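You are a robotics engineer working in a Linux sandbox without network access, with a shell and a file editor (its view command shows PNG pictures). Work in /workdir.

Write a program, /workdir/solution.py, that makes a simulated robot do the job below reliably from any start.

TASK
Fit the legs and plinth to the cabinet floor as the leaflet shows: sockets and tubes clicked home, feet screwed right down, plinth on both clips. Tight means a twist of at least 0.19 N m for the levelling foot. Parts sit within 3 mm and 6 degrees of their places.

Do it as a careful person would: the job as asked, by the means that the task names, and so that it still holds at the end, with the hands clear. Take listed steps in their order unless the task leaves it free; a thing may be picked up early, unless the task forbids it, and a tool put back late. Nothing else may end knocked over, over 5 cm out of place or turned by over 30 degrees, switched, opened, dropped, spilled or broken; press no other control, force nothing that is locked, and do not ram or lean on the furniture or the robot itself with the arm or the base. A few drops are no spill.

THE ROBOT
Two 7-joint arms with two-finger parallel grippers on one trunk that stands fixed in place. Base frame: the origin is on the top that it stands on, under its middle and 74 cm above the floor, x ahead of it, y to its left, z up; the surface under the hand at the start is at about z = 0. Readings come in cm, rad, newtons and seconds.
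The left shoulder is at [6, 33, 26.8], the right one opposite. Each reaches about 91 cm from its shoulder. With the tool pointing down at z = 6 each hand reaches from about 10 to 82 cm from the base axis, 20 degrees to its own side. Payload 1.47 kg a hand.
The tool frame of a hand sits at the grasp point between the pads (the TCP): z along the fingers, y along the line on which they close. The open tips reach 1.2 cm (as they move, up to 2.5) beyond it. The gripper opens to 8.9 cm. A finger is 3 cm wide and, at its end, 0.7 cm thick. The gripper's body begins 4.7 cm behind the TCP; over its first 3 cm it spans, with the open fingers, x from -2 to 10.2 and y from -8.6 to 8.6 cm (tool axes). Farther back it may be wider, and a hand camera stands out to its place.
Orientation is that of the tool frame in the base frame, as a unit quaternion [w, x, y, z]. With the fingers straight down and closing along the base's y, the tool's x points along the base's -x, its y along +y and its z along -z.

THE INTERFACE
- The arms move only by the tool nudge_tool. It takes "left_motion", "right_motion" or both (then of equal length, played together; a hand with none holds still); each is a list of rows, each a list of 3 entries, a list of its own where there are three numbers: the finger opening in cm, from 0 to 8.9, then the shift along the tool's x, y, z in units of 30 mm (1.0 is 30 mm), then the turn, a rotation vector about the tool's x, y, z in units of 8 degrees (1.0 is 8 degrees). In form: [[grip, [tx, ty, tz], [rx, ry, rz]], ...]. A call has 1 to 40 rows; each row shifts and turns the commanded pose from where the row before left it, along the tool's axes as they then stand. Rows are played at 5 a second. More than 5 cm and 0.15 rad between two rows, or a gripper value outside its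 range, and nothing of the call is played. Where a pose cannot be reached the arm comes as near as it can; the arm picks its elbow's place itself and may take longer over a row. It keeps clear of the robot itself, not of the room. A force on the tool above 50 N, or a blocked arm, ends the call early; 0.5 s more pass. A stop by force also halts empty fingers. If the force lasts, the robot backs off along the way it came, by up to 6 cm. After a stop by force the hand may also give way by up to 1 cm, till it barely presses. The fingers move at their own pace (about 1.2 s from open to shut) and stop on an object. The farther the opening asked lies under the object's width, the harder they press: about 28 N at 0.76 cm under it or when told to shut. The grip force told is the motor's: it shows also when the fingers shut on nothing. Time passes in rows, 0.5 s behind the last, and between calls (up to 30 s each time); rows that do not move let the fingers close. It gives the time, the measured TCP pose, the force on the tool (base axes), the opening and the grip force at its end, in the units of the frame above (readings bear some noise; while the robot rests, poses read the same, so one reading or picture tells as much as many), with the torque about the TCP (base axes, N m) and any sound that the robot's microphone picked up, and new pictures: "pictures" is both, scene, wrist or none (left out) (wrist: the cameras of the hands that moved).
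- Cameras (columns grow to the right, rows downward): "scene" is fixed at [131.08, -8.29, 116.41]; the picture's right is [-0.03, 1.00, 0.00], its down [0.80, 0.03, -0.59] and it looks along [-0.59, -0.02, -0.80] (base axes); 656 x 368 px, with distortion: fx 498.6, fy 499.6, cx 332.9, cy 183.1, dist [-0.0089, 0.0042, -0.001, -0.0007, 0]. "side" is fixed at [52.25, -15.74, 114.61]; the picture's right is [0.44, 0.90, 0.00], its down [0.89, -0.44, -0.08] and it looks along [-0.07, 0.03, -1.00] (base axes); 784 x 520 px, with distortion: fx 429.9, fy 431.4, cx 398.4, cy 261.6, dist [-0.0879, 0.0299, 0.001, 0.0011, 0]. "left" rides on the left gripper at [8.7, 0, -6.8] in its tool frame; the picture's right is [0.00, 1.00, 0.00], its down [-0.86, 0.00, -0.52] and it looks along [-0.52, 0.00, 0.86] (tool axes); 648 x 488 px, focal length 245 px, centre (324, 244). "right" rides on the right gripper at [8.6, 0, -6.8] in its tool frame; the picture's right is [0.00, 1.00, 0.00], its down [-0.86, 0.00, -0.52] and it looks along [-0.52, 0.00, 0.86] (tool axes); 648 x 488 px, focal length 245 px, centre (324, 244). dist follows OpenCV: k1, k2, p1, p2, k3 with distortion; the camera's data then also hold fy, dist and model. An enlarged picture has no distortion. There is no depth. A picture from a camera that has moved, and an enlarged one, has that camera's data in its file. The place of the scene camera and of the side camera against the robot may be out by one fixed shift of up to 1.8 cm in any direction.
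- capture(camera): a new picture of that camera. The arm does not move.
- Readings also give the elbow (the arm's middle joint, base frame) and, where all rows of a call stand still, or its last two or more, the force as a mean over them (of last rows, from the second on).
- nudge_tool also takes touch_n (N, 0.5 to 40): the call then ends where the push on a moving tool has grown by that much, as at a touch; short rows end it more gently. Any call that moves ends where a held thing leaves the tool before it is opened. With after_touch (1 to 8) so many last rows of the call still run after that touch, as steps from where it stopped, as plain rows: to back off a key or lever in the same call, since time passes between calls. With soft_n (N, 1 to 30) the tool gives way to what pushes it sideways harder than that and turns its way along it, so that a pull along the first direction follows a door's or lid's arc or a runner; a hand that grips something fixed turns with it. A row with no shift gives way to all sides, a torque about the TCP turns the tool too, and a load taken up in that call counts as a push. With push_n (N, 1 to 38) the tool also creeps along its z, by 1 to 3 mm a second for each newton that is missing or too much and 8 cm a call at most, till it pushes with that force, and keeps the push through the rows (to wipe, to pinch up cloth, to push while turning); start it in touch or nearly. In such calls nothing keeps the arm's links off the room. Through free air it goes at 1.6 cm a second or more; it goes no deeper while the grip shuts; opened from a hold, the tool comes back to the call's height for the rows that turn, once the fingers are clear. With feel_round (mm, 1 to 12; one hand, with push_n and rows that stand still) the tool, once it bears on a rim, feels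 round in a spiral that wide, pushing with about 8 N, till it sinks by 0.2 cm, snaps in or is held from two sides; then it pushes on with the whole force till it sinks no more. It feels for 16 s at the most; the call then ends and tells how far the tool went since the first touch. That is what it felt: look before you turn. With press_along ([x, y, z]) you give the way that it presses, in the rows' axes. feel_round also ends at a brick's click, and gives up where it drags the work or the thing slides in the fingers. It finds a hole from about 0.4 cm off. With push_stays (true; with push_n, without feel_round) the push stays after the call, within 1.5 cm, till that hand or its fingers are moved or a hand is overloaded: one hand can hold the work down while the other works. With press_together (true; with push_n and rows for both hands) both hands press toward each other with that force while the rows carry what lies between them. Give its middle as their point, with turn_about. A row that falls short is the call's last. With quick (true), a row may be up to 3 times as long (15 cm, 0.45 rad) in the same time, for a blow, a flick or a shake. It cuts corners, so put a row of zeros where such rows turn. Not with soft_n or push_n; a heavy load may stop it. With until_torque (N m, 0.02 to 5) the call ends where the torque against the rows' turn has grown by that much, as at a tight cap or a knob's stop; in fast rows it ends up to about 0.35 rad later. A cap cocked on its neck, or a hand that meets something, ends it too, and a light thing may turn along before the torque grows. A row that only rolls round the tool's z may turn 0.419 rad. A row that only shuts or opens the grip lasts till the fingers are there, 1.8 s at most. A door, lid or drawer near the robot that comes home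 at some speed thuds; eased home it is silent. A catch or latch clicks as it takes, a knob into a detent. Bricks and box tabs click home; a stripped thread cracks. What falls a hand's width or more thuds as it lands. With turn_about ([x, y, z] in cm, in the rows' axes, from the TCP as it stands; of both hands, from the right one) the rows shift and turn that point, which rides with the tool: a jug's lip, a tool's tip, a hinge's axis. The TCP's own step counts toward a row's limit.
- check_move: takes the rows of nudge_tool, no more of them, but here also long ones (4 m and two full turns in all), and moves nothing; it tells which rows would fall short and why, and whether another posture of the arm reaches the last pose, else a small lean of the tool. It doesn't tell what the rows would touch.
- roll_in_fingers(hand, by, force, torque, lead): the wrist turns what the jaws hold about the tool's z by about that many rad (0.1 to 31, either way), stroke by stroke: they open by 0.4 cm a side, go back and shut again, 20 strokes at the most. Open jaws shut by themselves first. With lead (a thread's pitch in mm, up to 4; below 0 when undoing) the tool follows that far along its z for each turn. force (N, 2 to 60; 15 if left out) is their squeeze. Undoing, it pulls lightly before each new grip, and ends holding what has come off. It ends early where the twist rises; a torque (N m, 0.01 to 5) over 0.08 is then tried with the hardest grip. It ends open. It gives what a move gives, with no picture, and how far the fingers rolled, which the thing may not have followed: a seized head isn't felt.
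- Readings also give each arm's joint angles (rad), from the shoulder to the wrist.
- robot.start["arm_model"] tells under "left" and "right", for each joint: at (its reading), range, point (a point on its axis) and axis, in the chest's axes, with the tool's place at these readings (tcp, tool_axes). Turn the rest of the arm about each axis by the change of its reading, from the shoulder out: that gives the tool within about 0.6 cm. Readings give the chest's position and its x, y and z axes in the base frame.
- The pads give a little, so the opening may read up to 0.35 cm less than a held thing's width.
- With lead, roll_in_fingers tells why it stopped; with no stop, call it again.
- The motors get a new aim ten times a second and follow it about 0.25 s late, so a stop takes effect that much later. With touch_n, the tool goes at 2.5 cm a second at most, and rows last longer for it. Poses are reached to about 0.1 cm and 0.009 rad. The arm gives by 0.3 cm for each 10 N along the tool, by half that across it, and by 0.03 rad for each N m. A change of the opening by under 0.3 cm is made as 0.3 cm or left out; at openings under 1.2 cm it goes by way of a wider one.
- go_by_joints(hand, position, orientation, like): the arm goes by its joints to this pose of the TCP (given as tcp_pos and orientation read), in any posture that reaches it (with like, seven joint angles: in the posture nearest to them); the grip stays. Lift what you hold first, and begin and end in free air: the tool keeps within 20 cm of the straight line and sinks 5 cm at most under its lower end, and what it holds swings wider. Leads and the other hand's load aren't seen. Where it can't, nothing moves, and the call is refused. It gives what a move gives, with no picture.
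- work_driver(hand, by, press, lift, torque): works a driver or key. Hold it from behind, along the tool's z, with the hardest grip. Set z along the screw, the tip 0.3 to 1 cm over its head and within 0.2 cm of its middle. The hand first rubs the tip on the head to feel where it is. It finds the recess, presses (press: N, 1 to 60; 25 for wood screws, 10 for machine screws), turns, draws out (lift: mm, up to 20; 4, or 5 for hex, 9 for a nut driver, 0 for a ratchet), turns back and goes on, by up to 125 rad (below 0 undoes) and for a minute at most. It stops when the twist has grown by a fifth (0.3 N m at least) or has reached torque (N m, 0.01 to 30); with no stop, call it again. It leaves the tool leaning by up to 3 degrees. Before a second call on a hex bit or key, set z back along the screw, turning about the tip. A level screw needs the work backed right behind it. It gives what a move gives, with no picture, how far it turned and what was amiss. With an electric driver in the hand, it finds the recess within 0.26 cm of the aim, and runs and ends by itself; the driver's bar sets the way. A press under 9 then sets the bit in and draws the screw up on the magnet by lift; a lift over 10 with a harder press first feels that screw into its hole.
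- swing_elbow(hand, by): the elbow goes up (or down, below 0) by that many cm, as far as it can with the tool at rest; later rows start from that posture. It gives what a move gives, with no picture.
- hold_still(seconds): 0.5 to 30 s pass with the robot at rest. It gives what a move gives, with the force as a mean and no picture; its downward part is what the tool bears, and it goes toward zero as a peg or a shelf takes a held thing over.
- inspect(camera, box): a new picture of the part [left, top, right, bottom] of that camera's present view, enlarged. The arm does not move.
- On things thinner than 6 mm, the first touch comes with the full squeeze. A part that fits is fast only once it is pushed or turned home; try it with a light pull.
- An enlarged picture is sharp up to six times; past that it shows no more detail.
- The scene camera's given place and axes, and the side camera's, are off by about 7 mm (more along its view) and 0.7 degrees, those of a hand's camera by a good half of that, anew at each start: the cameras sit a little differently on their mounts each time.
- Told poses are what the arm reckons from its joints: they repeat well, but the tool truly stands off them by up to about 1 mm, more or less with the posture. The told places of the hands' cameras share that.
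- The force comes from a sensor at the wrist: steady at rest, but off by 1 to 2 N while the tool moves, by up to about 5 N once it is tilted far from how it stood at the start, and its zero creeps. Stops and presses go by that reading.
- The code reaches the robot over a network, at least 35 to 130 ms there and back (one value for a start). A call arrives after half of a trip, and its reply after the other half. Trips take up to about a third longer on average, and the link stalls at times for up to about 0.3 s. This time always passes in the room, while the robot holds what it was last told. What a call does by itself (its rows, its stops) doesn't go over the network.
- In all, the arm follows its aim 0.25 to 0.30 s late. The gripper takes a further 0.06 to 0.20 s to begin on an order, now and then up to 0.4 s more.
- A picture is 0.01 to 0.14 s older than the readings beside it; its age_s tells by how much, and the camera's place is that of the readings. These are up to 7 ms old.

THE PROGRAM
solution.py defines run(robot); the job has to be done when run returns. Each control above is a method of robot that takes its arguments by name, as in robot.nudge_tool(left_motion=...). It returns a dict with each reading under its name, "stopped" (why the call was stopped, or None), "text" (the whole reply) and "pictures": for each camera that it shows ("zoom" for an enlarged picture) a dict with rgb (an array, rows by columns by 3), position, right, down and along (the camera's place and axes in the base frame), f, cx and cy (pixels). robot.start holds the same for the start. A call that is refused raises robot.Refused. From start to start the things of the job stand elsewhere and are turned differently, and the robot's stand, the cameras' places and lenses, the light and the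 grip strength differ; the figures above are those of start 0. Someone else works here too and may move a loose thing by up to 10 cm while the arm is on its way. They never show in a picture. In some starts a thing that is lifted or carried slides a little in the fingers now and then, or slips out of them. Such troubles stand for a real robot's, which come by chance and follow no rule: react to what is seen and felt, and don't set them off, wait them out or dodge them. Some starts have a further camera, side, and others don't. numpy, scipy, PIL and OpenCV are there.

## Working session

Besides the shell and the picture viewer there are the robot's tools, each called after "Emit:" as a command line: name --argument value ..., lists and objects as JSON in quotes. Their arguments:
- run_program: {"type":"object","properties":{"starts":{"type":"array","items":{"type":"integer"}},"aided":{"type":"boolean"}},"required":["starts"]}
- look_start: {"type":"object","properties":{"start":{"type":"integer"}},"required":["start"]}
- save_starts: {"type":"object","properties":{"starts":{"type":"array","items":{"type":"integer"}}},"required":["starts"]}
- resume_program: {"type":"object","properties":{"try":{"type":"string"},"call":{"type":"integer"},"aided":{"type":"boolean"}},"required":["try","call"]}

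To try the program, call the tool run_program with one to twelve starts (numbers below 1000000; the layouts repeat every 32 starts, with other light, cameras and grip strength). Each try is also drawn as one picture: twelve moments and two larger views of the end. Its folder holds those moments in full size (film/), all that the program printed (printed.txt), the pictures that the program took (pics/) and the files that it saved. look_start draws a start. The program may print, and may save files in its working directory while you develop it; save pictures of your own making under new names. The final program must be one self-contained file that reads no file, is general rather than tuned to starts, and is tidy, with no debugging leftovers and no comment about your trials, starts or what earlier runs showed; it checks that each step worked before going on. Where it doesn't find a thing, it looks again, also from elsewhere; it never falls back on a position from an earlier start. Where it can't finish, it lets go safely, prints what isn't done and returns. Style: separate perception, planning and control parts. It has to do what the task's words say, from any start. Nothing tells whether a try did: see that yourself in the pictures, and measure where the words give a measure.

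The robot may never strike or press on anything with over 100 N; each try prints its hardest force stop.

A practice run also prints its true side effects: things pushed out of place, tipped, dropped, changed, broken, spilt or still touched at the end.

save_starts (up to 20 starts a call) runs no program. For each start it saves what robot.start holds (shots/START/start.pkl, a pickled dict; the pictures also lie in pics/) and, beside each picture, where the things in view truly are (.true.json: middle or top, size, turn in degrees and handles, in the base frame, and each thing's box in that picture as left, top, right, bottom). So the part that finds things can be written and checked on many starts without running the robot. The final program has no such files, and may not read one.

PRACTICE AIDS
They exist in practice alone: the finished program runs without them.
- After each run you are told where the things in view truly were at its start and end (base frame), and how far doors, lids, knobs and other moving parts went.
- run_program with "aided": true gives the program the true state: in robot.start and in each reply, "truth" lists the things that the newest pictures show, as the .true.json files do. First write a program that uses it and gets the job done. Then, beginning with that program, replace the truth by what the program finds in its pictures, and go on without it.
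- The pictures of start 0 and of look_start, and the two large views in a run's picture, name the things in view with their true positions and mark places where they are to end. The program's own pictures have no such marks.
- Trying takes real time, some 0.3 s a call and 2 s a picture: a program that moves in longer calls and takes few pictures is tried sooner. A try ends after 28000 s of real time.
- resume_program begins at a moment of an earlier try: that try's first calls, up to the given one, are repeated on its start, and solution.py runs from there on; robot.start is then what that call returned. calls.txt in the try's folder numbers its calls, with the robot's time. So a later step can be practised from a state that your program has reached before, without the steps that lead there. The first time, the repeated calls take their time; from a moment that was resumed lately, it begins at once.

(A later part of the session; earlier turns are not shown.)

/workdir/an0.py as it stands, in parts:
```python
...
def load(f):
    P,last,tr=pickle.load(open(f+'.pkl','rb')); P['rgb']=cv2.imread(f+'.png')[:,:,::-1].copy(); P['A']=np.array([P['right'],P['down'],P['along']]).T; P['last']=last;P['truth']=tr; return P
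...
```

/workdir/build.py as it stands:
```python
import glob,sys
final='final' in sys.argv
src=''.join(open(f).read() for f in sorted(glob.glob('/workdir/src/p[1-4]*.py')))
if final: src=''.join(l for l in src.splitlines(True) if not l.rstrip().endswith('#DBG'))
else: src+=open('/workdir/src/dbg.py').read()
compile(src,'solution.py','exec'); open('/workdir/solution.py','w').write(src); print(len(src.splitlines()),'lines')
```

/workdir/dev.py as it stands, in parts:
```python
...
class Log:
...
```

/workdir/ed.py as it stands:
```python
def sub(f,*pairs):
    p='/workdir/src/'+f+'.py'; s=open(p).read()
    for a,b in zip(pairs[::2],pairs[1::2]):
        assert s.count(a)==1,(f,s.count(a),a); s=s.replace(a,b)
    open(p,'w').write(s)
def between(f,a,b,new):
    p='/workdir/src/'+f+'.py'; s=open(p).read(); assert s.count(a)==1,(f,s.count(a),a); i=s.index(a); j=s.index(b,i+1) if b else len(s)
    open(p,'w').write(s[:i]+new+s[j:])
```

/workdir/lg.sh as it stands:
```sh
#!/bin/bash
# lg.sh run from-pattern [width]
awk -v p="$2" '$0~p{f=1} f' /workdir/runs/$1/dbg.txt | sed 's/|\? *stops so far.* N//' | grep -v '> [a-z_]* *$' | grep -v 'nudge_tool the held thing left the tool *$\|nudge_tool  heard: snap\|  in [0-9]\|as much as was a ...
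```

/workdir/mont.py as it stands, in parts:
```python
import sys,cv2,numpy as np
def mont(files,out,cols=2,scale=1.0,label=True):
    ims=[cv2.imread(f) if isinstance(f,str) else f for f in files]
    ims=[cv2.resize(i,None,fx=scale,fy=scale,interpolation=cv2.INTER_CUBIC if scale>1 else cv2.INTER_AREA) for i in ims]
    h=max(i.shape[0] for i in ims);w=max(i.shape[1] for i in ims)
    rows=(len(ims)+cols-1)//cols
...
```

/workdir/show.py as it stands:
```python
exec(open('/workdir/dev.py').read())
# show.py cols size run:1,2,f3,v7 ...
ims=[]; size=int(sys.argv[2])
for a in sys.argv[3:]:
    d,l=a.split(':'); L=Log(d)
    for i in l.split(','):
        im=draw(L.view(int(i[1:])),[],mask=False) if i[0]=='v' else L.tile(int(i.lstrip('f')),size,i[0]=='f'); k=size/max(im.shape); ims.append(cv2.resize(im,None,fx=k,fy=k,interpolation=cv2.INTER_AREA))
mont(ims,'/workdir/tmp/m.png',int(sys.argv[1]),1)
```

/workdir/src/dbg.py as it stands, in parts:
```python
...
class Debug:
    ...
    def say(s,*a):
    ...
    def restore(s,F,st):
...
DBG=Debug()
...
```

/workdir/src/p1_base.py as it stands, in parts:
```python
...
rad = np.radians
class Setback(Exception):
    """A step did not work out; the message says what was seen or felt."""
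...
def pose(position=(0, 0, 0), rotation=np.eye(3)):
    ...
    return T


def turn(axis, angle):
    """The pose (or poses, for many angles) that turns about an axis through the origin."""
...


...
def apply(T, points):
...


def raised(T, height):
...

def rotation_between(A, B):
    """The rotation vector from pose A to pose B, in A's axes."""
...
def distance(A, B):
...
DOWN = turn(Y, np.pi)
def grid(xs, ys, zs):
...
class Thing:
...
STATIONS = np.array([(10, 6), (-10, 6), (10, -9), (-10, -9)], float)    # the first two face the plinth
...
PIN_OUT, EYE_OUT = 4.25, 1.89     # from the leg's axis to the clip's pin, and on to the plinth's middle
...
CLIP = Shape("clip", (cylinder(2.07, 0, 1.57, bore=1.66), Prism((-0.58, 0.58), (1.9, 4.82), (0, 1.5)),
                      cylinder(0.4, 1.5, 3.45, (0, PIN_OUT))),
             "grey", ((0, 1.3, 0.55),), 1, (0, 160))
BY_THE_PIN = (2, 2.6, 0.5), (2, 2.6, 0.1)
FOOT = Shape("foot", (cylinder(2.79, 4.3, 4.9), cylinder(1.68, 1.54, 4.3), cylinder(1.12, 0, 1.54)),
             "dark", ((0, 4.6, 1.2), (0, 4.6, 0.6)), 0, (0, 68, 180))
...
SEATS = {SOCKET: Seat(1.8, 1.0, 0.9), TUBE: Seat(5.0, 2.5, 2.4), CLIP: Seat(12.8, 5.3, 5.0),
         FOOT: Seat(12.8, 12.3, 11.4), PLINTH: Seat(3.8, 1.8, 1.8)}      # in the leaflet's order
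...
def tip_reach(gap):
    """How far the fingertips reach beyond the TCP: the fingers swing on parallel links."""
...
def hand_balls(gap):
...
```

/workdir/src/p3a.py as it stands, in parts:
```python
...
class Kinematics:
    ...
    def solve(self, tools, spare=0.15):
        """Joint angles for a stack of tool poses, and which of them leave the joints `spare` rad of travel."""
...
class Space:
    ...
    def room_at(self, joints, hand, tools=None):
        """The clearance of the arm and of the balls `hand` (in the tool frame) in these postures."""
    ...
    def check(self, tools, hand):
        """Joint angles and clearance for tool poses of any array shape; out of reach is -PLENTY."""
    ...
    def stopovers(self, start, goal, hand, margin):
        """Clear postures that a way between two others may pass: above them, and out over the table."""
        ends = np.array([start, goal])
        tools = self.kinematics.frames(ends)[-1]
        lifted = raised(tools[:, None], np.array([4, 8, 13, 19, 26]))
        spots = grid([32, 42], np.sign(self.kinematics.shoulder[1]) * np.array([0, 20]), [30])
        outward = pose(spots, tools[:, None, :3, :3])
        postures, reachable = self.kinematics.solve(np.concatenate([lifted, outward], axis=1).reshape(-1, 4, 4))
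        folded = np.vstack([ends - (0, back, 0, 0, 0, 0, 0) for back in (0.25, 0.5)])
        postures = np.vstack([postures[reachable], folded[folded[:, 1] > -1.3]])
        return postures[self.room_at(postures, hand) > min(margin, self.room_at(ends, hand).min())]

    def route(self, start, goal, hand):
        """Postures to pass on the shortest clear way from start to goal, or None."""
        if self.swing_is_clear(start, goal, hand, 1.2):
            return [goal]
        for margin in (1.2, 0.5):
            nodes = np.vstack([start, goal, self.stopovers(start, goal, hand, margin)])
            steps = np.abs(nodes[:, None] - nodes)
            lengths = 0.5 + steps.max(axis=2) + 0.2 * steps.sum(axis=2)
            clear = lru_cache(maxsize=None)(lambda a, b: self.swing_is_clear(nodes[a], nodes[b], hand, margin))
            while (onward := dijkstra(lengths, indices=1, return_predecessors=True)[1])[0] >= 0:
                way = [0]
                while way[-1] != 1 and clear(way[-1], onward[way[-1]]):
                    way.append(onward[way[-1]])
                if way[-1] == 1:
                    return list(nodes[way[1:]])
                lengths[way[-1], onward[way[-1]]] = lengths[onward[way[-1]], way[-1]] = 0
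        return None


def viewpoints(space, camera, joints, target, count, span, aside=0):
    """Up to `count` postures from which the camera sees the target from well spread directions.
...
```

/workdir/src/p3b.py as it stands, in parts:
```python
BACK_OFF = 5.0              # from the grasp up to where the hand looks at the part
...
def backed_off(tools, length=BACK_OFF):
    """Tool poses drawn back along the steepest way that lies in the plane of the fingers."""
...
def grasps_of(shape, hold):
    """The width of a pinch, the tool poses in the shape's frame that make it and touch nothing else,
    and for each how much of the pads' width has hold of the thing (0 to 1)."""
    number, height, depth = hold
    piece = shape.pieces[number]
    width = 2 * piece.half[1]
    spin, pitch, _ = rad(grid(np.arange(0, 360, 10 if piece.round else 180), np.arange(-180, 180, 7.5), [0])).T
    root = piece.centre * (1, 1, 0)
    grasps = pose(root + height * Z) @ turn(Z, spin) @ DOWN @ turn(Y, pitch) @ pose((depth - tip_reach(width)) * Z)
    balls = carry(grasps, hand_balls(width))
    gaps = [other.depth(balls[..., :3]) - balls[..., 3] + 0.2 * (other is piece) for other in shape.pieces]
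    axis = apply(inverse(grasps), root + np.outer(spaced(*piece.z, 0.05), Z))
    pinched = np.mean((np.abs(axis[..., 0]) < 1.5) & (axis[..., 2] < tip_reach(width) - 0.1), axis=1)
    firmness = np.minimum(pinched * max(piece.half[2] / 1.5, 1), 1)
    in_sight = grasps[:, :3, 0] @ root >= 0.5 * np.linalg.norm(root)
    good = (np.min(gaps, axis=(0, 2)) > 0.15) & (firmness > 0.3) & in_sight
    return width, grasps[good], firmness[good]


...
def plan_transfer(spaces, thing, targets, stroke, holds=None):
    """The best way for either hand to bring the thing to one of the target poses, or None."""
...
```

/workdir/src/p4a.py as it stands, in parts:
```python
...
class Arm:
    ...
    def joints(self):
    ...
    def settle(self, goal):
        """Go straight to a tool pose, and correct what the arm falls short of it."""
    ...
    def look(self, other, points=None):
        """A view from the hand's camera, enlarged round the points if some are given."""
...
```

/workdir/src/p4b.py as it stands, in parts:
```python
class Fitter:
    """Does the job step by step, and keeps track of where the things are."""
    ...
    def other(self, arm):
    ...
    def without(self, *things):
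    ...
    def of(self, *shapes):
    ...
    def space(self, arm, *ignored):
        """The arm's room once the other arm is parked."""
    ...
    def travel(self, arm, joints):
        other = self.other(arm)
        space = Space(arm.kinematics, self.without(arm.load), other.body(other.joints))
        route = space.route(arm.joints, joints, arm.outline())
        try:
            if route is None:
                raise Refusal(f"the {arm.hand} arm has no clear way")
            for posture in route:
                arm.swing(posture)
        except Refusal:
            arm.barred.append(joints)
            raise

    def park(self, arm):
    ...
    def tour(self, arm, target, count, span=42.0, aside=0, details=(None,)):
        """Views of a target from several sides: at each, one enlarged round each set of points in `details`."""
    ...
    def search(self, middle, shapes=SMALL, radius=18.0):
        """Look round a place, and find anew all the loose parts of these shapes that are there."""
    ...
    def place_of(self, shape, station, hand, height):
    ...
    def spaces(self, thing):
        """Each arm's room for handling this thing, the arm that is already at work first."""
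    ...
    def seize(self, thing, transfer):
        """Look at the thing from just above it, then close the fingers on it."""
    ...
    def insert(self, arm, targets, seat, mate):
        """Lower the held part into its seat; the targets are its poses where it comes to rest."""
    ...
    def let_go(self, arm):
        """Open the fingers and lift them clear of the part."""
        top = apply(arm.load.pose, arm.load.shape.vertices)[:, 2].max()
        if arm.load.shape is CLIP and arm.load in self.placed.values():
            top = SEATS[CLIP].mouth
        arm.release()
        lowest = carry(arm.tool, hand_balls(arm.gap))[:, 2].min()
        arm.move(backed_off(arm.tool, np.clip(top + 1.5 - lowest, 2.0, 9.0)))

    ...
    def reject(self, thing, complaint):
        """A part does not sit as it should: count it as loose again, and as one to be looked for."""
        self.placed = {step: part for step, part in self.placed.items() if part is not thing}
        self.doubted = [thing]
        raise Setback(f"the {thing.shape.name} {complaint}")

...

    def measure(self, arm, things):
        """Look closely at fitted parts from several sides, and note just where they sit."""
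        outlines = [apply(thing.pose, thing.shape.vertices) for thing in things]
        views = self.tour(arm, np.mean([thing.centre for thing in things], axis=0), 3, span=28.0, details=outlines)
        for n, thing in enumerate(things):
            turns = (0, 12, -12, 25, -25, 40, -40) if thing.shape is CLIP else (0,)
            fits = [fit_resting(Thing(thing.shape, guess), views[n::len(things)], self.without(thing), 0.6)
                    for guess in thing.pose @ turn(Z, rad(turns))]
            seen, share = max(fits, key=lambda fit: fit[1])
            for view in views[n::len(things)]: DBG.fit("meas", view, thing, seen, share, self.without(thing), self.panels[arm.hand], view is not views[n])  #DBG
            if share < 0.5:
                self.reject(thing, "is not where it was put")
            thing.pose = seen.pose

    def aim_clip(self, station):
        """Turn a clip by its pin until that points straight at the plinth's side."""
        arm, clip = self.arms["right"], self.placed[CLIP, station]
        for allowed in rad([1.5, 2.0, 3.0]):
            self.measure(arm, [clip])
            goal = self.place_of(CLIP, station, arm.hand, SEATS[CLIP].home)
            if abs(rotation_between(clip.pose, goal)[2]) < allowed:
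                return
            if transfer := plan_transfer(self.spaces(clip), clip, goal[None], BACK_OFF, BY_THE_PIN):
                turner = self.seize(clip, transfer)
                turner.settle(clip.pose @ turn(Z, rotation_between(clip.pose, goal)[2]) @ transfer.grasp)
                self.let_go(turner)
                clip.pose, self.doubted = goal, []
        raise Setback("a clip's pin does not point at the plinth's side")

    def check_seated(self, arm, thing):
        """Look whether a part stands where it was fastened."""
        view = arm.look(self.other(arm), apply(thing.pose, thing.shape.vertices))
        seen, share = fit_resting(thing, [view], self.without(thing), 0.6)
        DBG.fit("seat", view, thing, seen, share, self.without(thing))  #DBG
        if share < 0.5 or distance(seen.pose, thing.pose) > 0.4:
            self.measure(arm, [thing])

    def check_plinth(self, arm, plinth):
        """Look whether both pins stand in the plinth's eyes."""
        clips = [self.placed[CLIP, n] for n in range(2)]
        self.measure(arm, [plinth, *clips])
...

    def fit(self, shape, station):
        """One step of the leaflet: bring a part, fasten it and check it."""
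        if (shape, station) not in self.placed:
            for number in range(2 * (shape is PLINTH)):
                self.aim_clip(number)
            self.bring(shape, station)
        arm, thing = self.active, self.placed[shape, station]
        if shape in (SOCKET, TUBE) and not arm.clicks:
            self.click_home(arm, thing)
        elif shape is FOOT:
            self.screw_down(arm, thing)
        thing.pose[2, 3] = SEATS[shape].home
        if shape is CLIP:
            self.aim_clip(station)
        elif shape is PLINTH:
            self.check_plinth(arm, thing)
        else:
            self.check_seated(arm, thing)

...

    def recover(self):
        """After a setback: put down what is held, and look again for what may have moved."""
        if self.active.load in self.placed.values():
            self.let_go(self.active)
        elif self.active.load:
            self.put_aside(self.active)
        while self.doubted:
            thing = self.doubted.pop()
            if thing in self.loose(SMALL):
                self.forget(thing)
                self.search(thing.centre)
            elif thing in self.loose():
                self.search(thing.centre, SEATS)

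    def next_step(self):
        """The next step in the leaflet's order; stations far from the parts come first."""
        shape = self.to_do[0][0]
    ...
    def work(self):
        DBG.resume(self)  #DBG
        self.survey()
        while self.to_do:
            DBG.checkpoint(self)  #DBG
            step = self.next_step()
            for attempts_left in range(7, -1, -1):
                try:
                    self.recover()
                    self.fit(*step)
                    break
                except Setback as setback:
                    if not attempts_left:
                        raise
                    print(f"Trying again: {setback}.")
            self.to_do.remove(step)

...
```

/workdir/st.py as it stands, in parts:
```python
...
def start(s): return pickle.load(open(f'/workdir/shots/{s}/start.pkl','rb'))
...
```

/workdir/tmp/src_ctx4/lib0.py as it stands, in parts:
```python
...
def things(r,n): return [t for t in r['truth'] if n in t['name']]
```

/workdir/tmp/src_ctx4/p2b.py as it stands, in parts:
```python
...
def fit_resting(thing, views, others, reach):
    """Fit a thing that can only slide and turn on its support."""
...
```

```bash
cd /workdir && python3 - <<'E'
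from ed import *
sub('p3b','''    root = piece.centre * (1, 1, 0)
    grasps = pose(root + height * Z) @ turn(Z, spin) @ DOWN @ turn(Y, pitch) @ pose((depth - tip_reach(width)) * Z)
''','''    root = piece.centre * (1, 1, 0)     # a piece off the axis is taken from outside, with the pads' edges
    grasps = (pose(root + height * Z) @ turn(Z, spin) @ DOWN @ turn(Y, pitch)
              @ pose([0.8 * root.any(), 0, depth - tip_reach(width)]))
''','in_sight = grasps','from_outside = grasps','& in_sight','& from_outside')
sub('p3a','''        spots = grid([32, 42]''','''        drawn_back = tools[:, None] @ pose(np.outer([-6, -14], Z))
        spots = grid([32, 42]''','''        postures, reachable = self.kinematics.solve(np.concatenate([lifted, outward], axis=1).reshape(-1, 4, 4))''','''        postures, reachable = self.kinematics.solve(np.hstack([lifted, drawn_back, outward]).reshape(-1, 4, 4))''')
between('p4b','    def measure(','    def fit(','''    def measure(self, arm, things):
        """Look closely at parts in their seats and note just where they sit; tells whether all were seen."""
        outlines, shares = [apply(thing.pose, thing.shape.vertices) for thing in things], []
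        views = self.tour(arm, np.mean([thing.centre for thing in things], axis=0), 3, span=28.0, details=outlines)
        for n, thing in enumerate(things):
            turns = (0, 12, -12, 25, -25, 40, -40) if thing.shape is CLIP else (0,)
            fits = [fit_resting(Thing(thing.shape, guess), views[n::len(things)], self.without(thing), 0.6)
                    for guess in thing.pose @ turn(Z, rad(turns))]
            seen, share = max(fits, key=lambda fit: fit[1])
            for view in views[n::len(things)]: DBG.fit("meas", view, thing, seen, share, self.without(thing), self.panels[arm.hand], view is not views[n])  #DBG
            shares.append(share * (distance(seen.pose, thing.pose) < 0.5))
            if shares[-1] > 0.45:
                thing.pose = seen.pose
        return min(shares) > 0.45

    def aim_clip(self, station):
        """Turn a clip by its pin until that points straight at the plinth's side."""
        def askew():
            return rotation_between(clip.pose, goal)[2]

        arm, clip = self.arms["right"], self.placed[CLIP, station]
        goal = self.place_of(CLIP, station, arm.hand, SEATS[CLIP].home)
        for allowed in rad([1.5, 2.0, 4.5]):
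            if not (self.measure(arm, [clip]) or self.measure(self.other(arm), [clip])):
                self.reject(clip, "is not on its tube")
            if abs(askew()) < allowed:
                return
            if transfer := plan_transfer(self.spaces(clip), clip, goal[None], BACK_OFF, BY_THE_PIN):
                with suppress(Refusal):
                    self.seize(clip, transfer).settle(clip.pose @ turn(Z, askew()) @ transfer.grasp)
                    self.let_go(self.active)
                    clip.pose = goal.copy()
        raise Setback("a clip's pin does not point at the plinth's side")

    def check_seated(self, arm, thing):
        """Look whether a part stands where it was fastened."""
        view = arm.look(self.other(arm), apply(thing.pose, thing.shape.vertices))
        seen, share = fit_resting(thing, [view], self.without(thing), 0.6)
        DBG.fit("seat", view, thing, seen, share, self.without(thing))  #DBG
        if not (share > 0.5 and distance(seen.pose, thing.pose) < 0.4 or self.measure(arm, [thing])):
            self.reject(thing, "is not in its place")

    def check_plinth(self, arm, plinth):
        """Look whether both pins stand in the plinth's eyes."""
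        clips = [self.placed[CLIP, n] for n in range(2)]
        self.measure(arm, [plinth, *clips])
        pins = np.array([apply(clip.pose, PIN_OUT * Y) for clip in clips])
        eyes = apply(plinth.pose, grid(STATIONS[:2, 0], [-EYE_OUT], [0]))
        DBG.say(" pin-eye", (pins - eyes).round(2).tolist())  #DBG
        if np.abs(pins - eyes)[:, :2].max() > 0.6:
            self.reject(plinth, "is not on both pins")

''')
sub('p4b','''        self.placed = {step: part for step, part in self.placed.items() if part is not thing}
''','''        step = next(step for step, part in self.placed.items() if part is thing)
        del self.placed[step]
        if step not in self.to_do:
            self.to_do.insert(0, step)
''','''    def recover(self):
''','''    def look_in_seat(self, shape, station):
        """A part that is found nowhere else may have fallen into its place."""
        seat = SEATS[shape]
        thing = Thing(shape, self.place_of(shape, station, self.active.hand, seat.rest if shape is FOOT else seat.home))
        if self.measure(self.active, [thing]):
            self.things.append(thing)
            self.missing.remove(shape)
            self.placed[shape, station] = thing

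    def recover(self, shape, station):
''','''                self.search(thing.centre, SEATS)
''','''                self.search(thing.centre, SEATS)
        if shape in self.missing and (shape, station) not in self.placed:
            self.look_in_seat(shape, station)
''','self.recover()','self.recover(*step)')
E
python3 build.py; echo "021_start0 489" > tmp/resume.txt; sed -n '487,491p' runs/021_start0/calls.txt; head -3 runs/021_start0/calls.txt
```

```text
1853 lines
487 855.3 s roll_in_fingers
488 856.5 s nudge_tool
489 856.5 s inspect
490 859.6 s go_by_joints
491 860.8 s nudge_tool
1 1.4 s nudge_tool
2 2.2 s nudge_tool
3 5.7 s go_by_joints
```

Emit:
resume_program --try "021_start0" --call 489 --aided true

```text
start 0: the program crashed; ended at 922 s after 47 calls; force stops 0; side effects: none; picture: runs/022_start0/film.png
truly, at the start (base frame, cm): plinth clip middle [31.6, 12.2, 1.9], turned 56.0 degrees; plinth clip middle [6.9, 20.8, 1.9], turned 22.0 degrees; plinth board middle [69.3, -40.3, 7.5], turned 45.0 degrees; leg socket middle [25.5, 8.0, 2.1], turned 120.0 degrees; leg tube middle [62.4, -15.9, 1.5], turned -58.0 degrees; levelling foot middle [55.1, -37.9, 2.5], turned -31.0 degrees; leg socket middle [22.2, 16.4, 2.1], turned 148.0 degrees; leg tube middle [78.2, -23.3, 1.5], turned 26.0 degrees; levelling foot middle [43.2, -41.1, 2.5], turned -39.0 degrees; leg socket middle [15.4, -4.1, 2.1], turned -165.0 degrees; leg tube middle [60.2, -22.5, 1.5], turned -3.0 degrees; levelling foot middle [33.4, -39.0, 2.5], turned -162.0 degrees; leg socket middle [10.0, 8.7, 2.1], turned -42.0 degrees; leg tube middle [67.9, -29.9, 1.5], turned 29.0 degrees; levelling foot middle [80.7, -41.4, 2.5], turned -132.0 degrees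; cabinet floor panel middle [40.4, -11.2, 0.9], turned 135.0 degrees
truly, at the end (base frame, cm): plinth clip middle [42.2, -23.4, 6.9], turned 136.0 degrees; plinth clip middle [28.2, -9.2, 6.9], turned 135.0 degrees; plinth board middle [69.3, -40.3, 7.5], turned 45.0 degrees; leg socket middle [39.8, 2.3, 3.0], turned 135.0 degrees; leg tube middle [53.9, -11.9, 7.6], turned -145.0 degrees; levelling foot middle [39.8, 2.3, 13.9], turned -23.0 degrees; leg socket middle [53.9, -11.9, 3.0], turned 135.0 degrees; leg tube middle [29.1, -8.3, 7.6], turned -20.0 degrees; levelling foot middle [29.1, -8.3, 13.9], turned -42.0 degrees; leg socket middle [43.2, -22.5, 3.0], turned 135.0 degrees; leg tube middle [43.2, -22.5, 7.6], turned 45.0 degrees; levelling foot middle [53.9, -11.9, 13.9], turned -154.0 degrees; leg socket middle [29.1, -8.3, 3.0], turned -45.0 degrees; leg tube middle [39.8, 2.3, 7.6], turned 104.0 degrees; levelling foot middle [43.2, -22.5, 13.9], turned -40.0 degrees; cabinet floor panel middle [40.4, -11.1, 0.9], turned 135.0 degrees
Traceback (most recent call last):
  File "solution.py", line 1799, in run
    fitter.work()
    ~~~~~~~~~~~^^
  File "solution.py", line 1775, in work
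    self.fit(*step)
    ~~~~~~~~^^^^^^^
  File "solution.py", line 1717, in fit
    self.aim_clip(number)
    ~~~~~~~~~~~~~^^^^^^^^
  File "solution.py", line 1684, in aim_clip
    if not (self.measure(arm, [clip]) or self.measure(self.other(arm), [clip])):
            ~~~~~~~~~~~~^^^^^^^^^^^^^
  File "solution.py", line 1667, in measure
    fits = [fit_resting(Thing(thing.shape, guess), views[n::len(things)], self.without(thing), 0.6)
            ~~~~~~~~~~~^^^^^^^^^^^^^^^^^^^^^^^^^^^^^^^^^^^^^^^^^^^^^^^^^^^^^^^^^^^^^^^^^^^^^^^^^^^^
  File "solution.py", line 624, in fit_resting
    return fit_edges(thing, views, others, freedoms_of(thing.shape, (X, Y), () if spins_unseen else (Z,)), reach)
  File "solution.py", line 598, in fit_edges
    contrast, shifts = (np.vstack(column) for column in zip(*profiles))
    ^^^^^^^^^^^^^^^^
ValueError: not enough values to unpack (expected 2, got 0)
```

```bash
cd /workdir && ./lg.sh 022_start0 CHECKPOINT 150; tail -8 runs/022_start0/calls.txt; cat > tmp/rt.py <<'E'
exec(open('/workdir/dev.py').read())
L=Log('022_start0')
class R: start=st.start(0)
exec(open('src/dbg.py').read()); F=Fitter(R); P=builtins.print
DBG.restore(F,L.d['end']); e=L.d['views'][-1]; arm=F.arms[e['hand']]; T=backed_off(e['tool'],2.2); q=arm.kinematics.solve(T[None],0)[0][0]; P(q,T)
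sp=F.space(arm); H=hand_balls(1.6); P(sp.room_at(q[None],H))
c=F.placed[CLIP,1]; V=viewpoints(sp,arm.camera.told,q,c.centre,3,28.); P(V,[sp.route(q,v,H) for v in V])
P(sp.check(raised(T,np.arange(0,10.)),H)[1])
E
python3 tmp/rt.py
```

```text
491 t0 CHECKPOINT plinth
498 t868 meas #0 0.64 [0.11 -0.08 0.] [0. 0. -3.4] true[-0.01 0. 0.18] tilt 0
498 t868 take clip [28.1 -9.2 6.7] right ((2, 2.6, 0.5), '0.72 0.79') [8. 8.]
502 t873 pre #3 0.72 [0.04 0.02 0.] [0. 0. 1.3] true[-0.05 -0.02 0.18] tilt 0
518 t892 meas #4 0.65 [0.02 -0.13 0.] [0. 0. -0.9] true[-0.01 0.03 0.18] tilt 0
524 t902 meas #7 0.66 [0.15 -0.06 0.] [0. 0. -2.3] true[-0.01 -0.07 0.18] tilt 0
524 t902 take clip [42.2 -23.3 6.7] right ((2, 2.6, 0.5), '1.00 1.18') [15. 15.]
528 t912 pre #10 0.63 [0.06 0.03 0.] [0. 0. 0.4] true[-0.07 -0.11 0.18] tilt 0
536 t922 END
529 912.7 s nudge_tool
530 915.3 s nudge_tool
531 916.7 s nudge_tool
532 917.5 s nudge_tool
533 918.3 s nudge_tool
534 919.1 s nudge_tool
535 920.3 s nudge_tool
536 921.7 s nudge_tool
[ 0.09 -0.45  0.    2.71  0.32  0.77  1.92] [[ -0.44  -0.89   0.12  39.5 ]
 [ -0.86   0.46   0.23 -26.4 ]
 [ -0.26   0.    -0.97  16.45]
 [  0.     0.     0.     1.  ]]
[0.68]
[array([ 0.13, -0.49,  0.  ,  2.44,  0.11,  1.12,  2.18]), array([ 0.17, -0.15,  0.  ,  2.1 ,  0.06,  1.29,  0.5 ]), array([ 0.36, -0.17,  0.  ,  2.12, -0.08,  1.28, -0.66])] [[array([ 0.02, -0.58,  0.  ,  2.62,  0.28,  0.98,  1.93]), array([ 0.13, -0.49,  0.  ,  2.44,  0.11,  1.12,  2.18])], [array([ 0.02, -0.58,  0.  ,  2.62,  0.28,  0.98,  1.93]), array([ 0.17, -0.15,  0.  ,  2.1 ,  0.06,  1.29,  0.5 ])], [array([ 0.02, -0.58,  0.  ,  2.62,  0.28,  0.98,  1.93]), array([ 0.36, -0.17,  0.  ,  2.12, -0.08,  1.28, -0.66])]]
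[0.68 0.41 0.33 1.16 1.5  1.5  1.5  1.5  1.5  1.5 ]
```

```bash
cd /workdir && python3 - <<'E'
from ed import *
sub('p3a','for margin in (1.2, 0.5):','for margin in (1.2, 0.5, 0.1):')
sub('p2b','''        contrast, shifts = (np.vstack(column) for column in zip(*profiles))
        if len(contrast) < 30:
            return thing, 0.0
''','''        if sum(len(contrast) for contrast, _ in profiles) < 30:
            return thing, 0.0
        contrast, shifts = (np.vstack(column) for column in zip(*profiles))
''')
sub('p4b','''        """Open the fingers and lift them clear of the part."""
        top = apply(arm.load.pose, arm.load.shape.vertices)[:, 2].max()
        if arm.load.shape is CLIP and arm.load in self.placed.values():
            top = SEATS[CLIP].mouth
''','''        """Open the fingers and lift them clear of the part, and of the leg that it is on."""
        top = max(apply(thing.pose, thing.shape.vertices)[:, 2].max() for thing in self.of(*SEATS)
                  if np.linalg.norm((thing.pose - arm.load.pose)[:2, 3]) < 1.0)
''','2.0, 9.0)','2.0, 11.0)','''            arm.barred.append(joints)
''','''            arm.barred.append(joints)
            DBG.say(" BARRED", route is None, arm.joints.round(3).tolist(), joints.round(3).tolist(), arm.gap)  #DBG
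''')
E
python3 build.py
```

```text
1853 lines
```

Emit:
resume_program --try "021_start0" --call 489 --aided true

```text
start 0: the program ran to its end; ended at 964 s after 79 calls; force stops 0; side effects: none; picture: runs/023_start0/film.png
truly, at the start (base frame, cm): plinth clip middle [31.6, 12.2, 1.9], turned 56.0 degrees; plinth clip middle [6.9, 20.8, 1.9], turned 22.0 degrees; plinth board middle [69.3, -40.3, 7.5], turned 45.0 degrees; leg socket middle [25.5, 8.0, 2.1], turned 120.0 degrees; leg tube middle [62.4, -15.9, 1.5], turned -58.0 degrees; levelling foot middle [55.1, -37.9, 2.5], turned -31.0 degrees; leg socket middle [22.2, 16.4, 2.1], turned 148.0 degrees; leg tube middle [78.2, -23.3, 1.5], turned 26.0 degrees; levelling foot middle [43.2, -41.1, 2.5], turned -39.0 degrees; leg socket middle [15.4, -4.1, 2.1], turned -165.0 degrees; leg tube middle [60.2, -22.5, 1.5], turned -3.0 degrees; levelling foot middle [33.4, -39.0, 2.5], turned -162.0 degrees; leg socket middle [10.0, 8.7, 2.1], turned -42.0 degrees; leg tube middle [67.9, -29.9, 1.5], turned 29.0 degrees; levelling foot middle [80.7, -41.4, 2.5], turned -132.0 degrees; cabinet floor panel middle [40.4, -11.2, 0.9], turned 135.0 degrees
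truly, at the end (base frame, cm): plinth clip middle [42.2, -23.4, 6.9], turned 136.0 degrees; plinth clip middle [28.2, -9.3, 6.9], turned 135.0 degrees; plinth board middle [32.5, -19.1, 8.9], turned 135.0 degrees; leg socket middle [39.8, 2.3, 3.0], turned 135.0 degrees; leg tube middle [53.9, -11.9, 7.6], turned -145.0 degrees; levelling foot middle [39.8, 2.3, 13.9], turned -23.0 degrees; leg socket middle [53.9, -11.9, 3.0], turned 135.0 degrees; leg tube middle [29.1, -8.3, 7.6], turned -20.0 degrees; levelling foot middle [29.1, -8.3, 13.9], turned -42.0 degrees; leg socket middle [43.2, -22.5, 3.0], turned 135.0 degrees; leg tube middle [43.2, -22.5, 7.6], turned 45.0 degrees; levelling foot middle [53.9, -11.9, 13.9], turned -154.0 degrees; leg socket middle [29.1, -8.3, 3.0], turned -45.0 degrees; leg tube middle [39.8, 2.3, 7.6], turned 104.0 degrees; levelling foot middle [43.2, -22.5, 13.9], turned -40.0 degrees; cabinet leaflet middle [26.1, -53.7, 13.3], turned 135.0 degrees
```

```bash
cd /workdir && ./lg.sh 023_start0 'take plinth' 150; grep BARRED runs/023_start0/dbg.txt; python3 show.py 4 400 023_start0:f14,f15,f16,f17,f18,f19,f20,f21
```

```text
538 t926 take plinth [69.2 -40.3 7.5] right ((0, 12.4, 1.8), '1.00 1.50') [0. 0.]
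541 t930 pre #14 0.88 [-0.05 0. 0.] [0. 0. -0.] true[0.11 -0.02 0.] tilt 0
549 t943 found steady 0.74 free 0.82 moved 0.39
549 t943 held #15 0.74 [0. 0. 0.] [0. 0. 0.] true[0.08 -0.13 -0.13] tilt 1
551 t947 enter 2.78 False
567 t960 meas #16 0.86 [-0.02 -0.06 0.] [0. 0. -0.] true[-0.01 -0.11 0.] tilt 0
567 t960 meas #19 0.69 [-0.01 -0.05 0.] [0. 0. 1.3] true[0.05 -0.01 0.18] tilt 0
567 t960 meas #22 0.74 [0.04 0. 0.] [0. 0. 2.2] true[-0.02 0.03 0.18] tilt 0
567 t960 pin-eye [[0.02, -0.05, 3.2], [-0.0, -0.07, 3.2]]
567 t960 END
```

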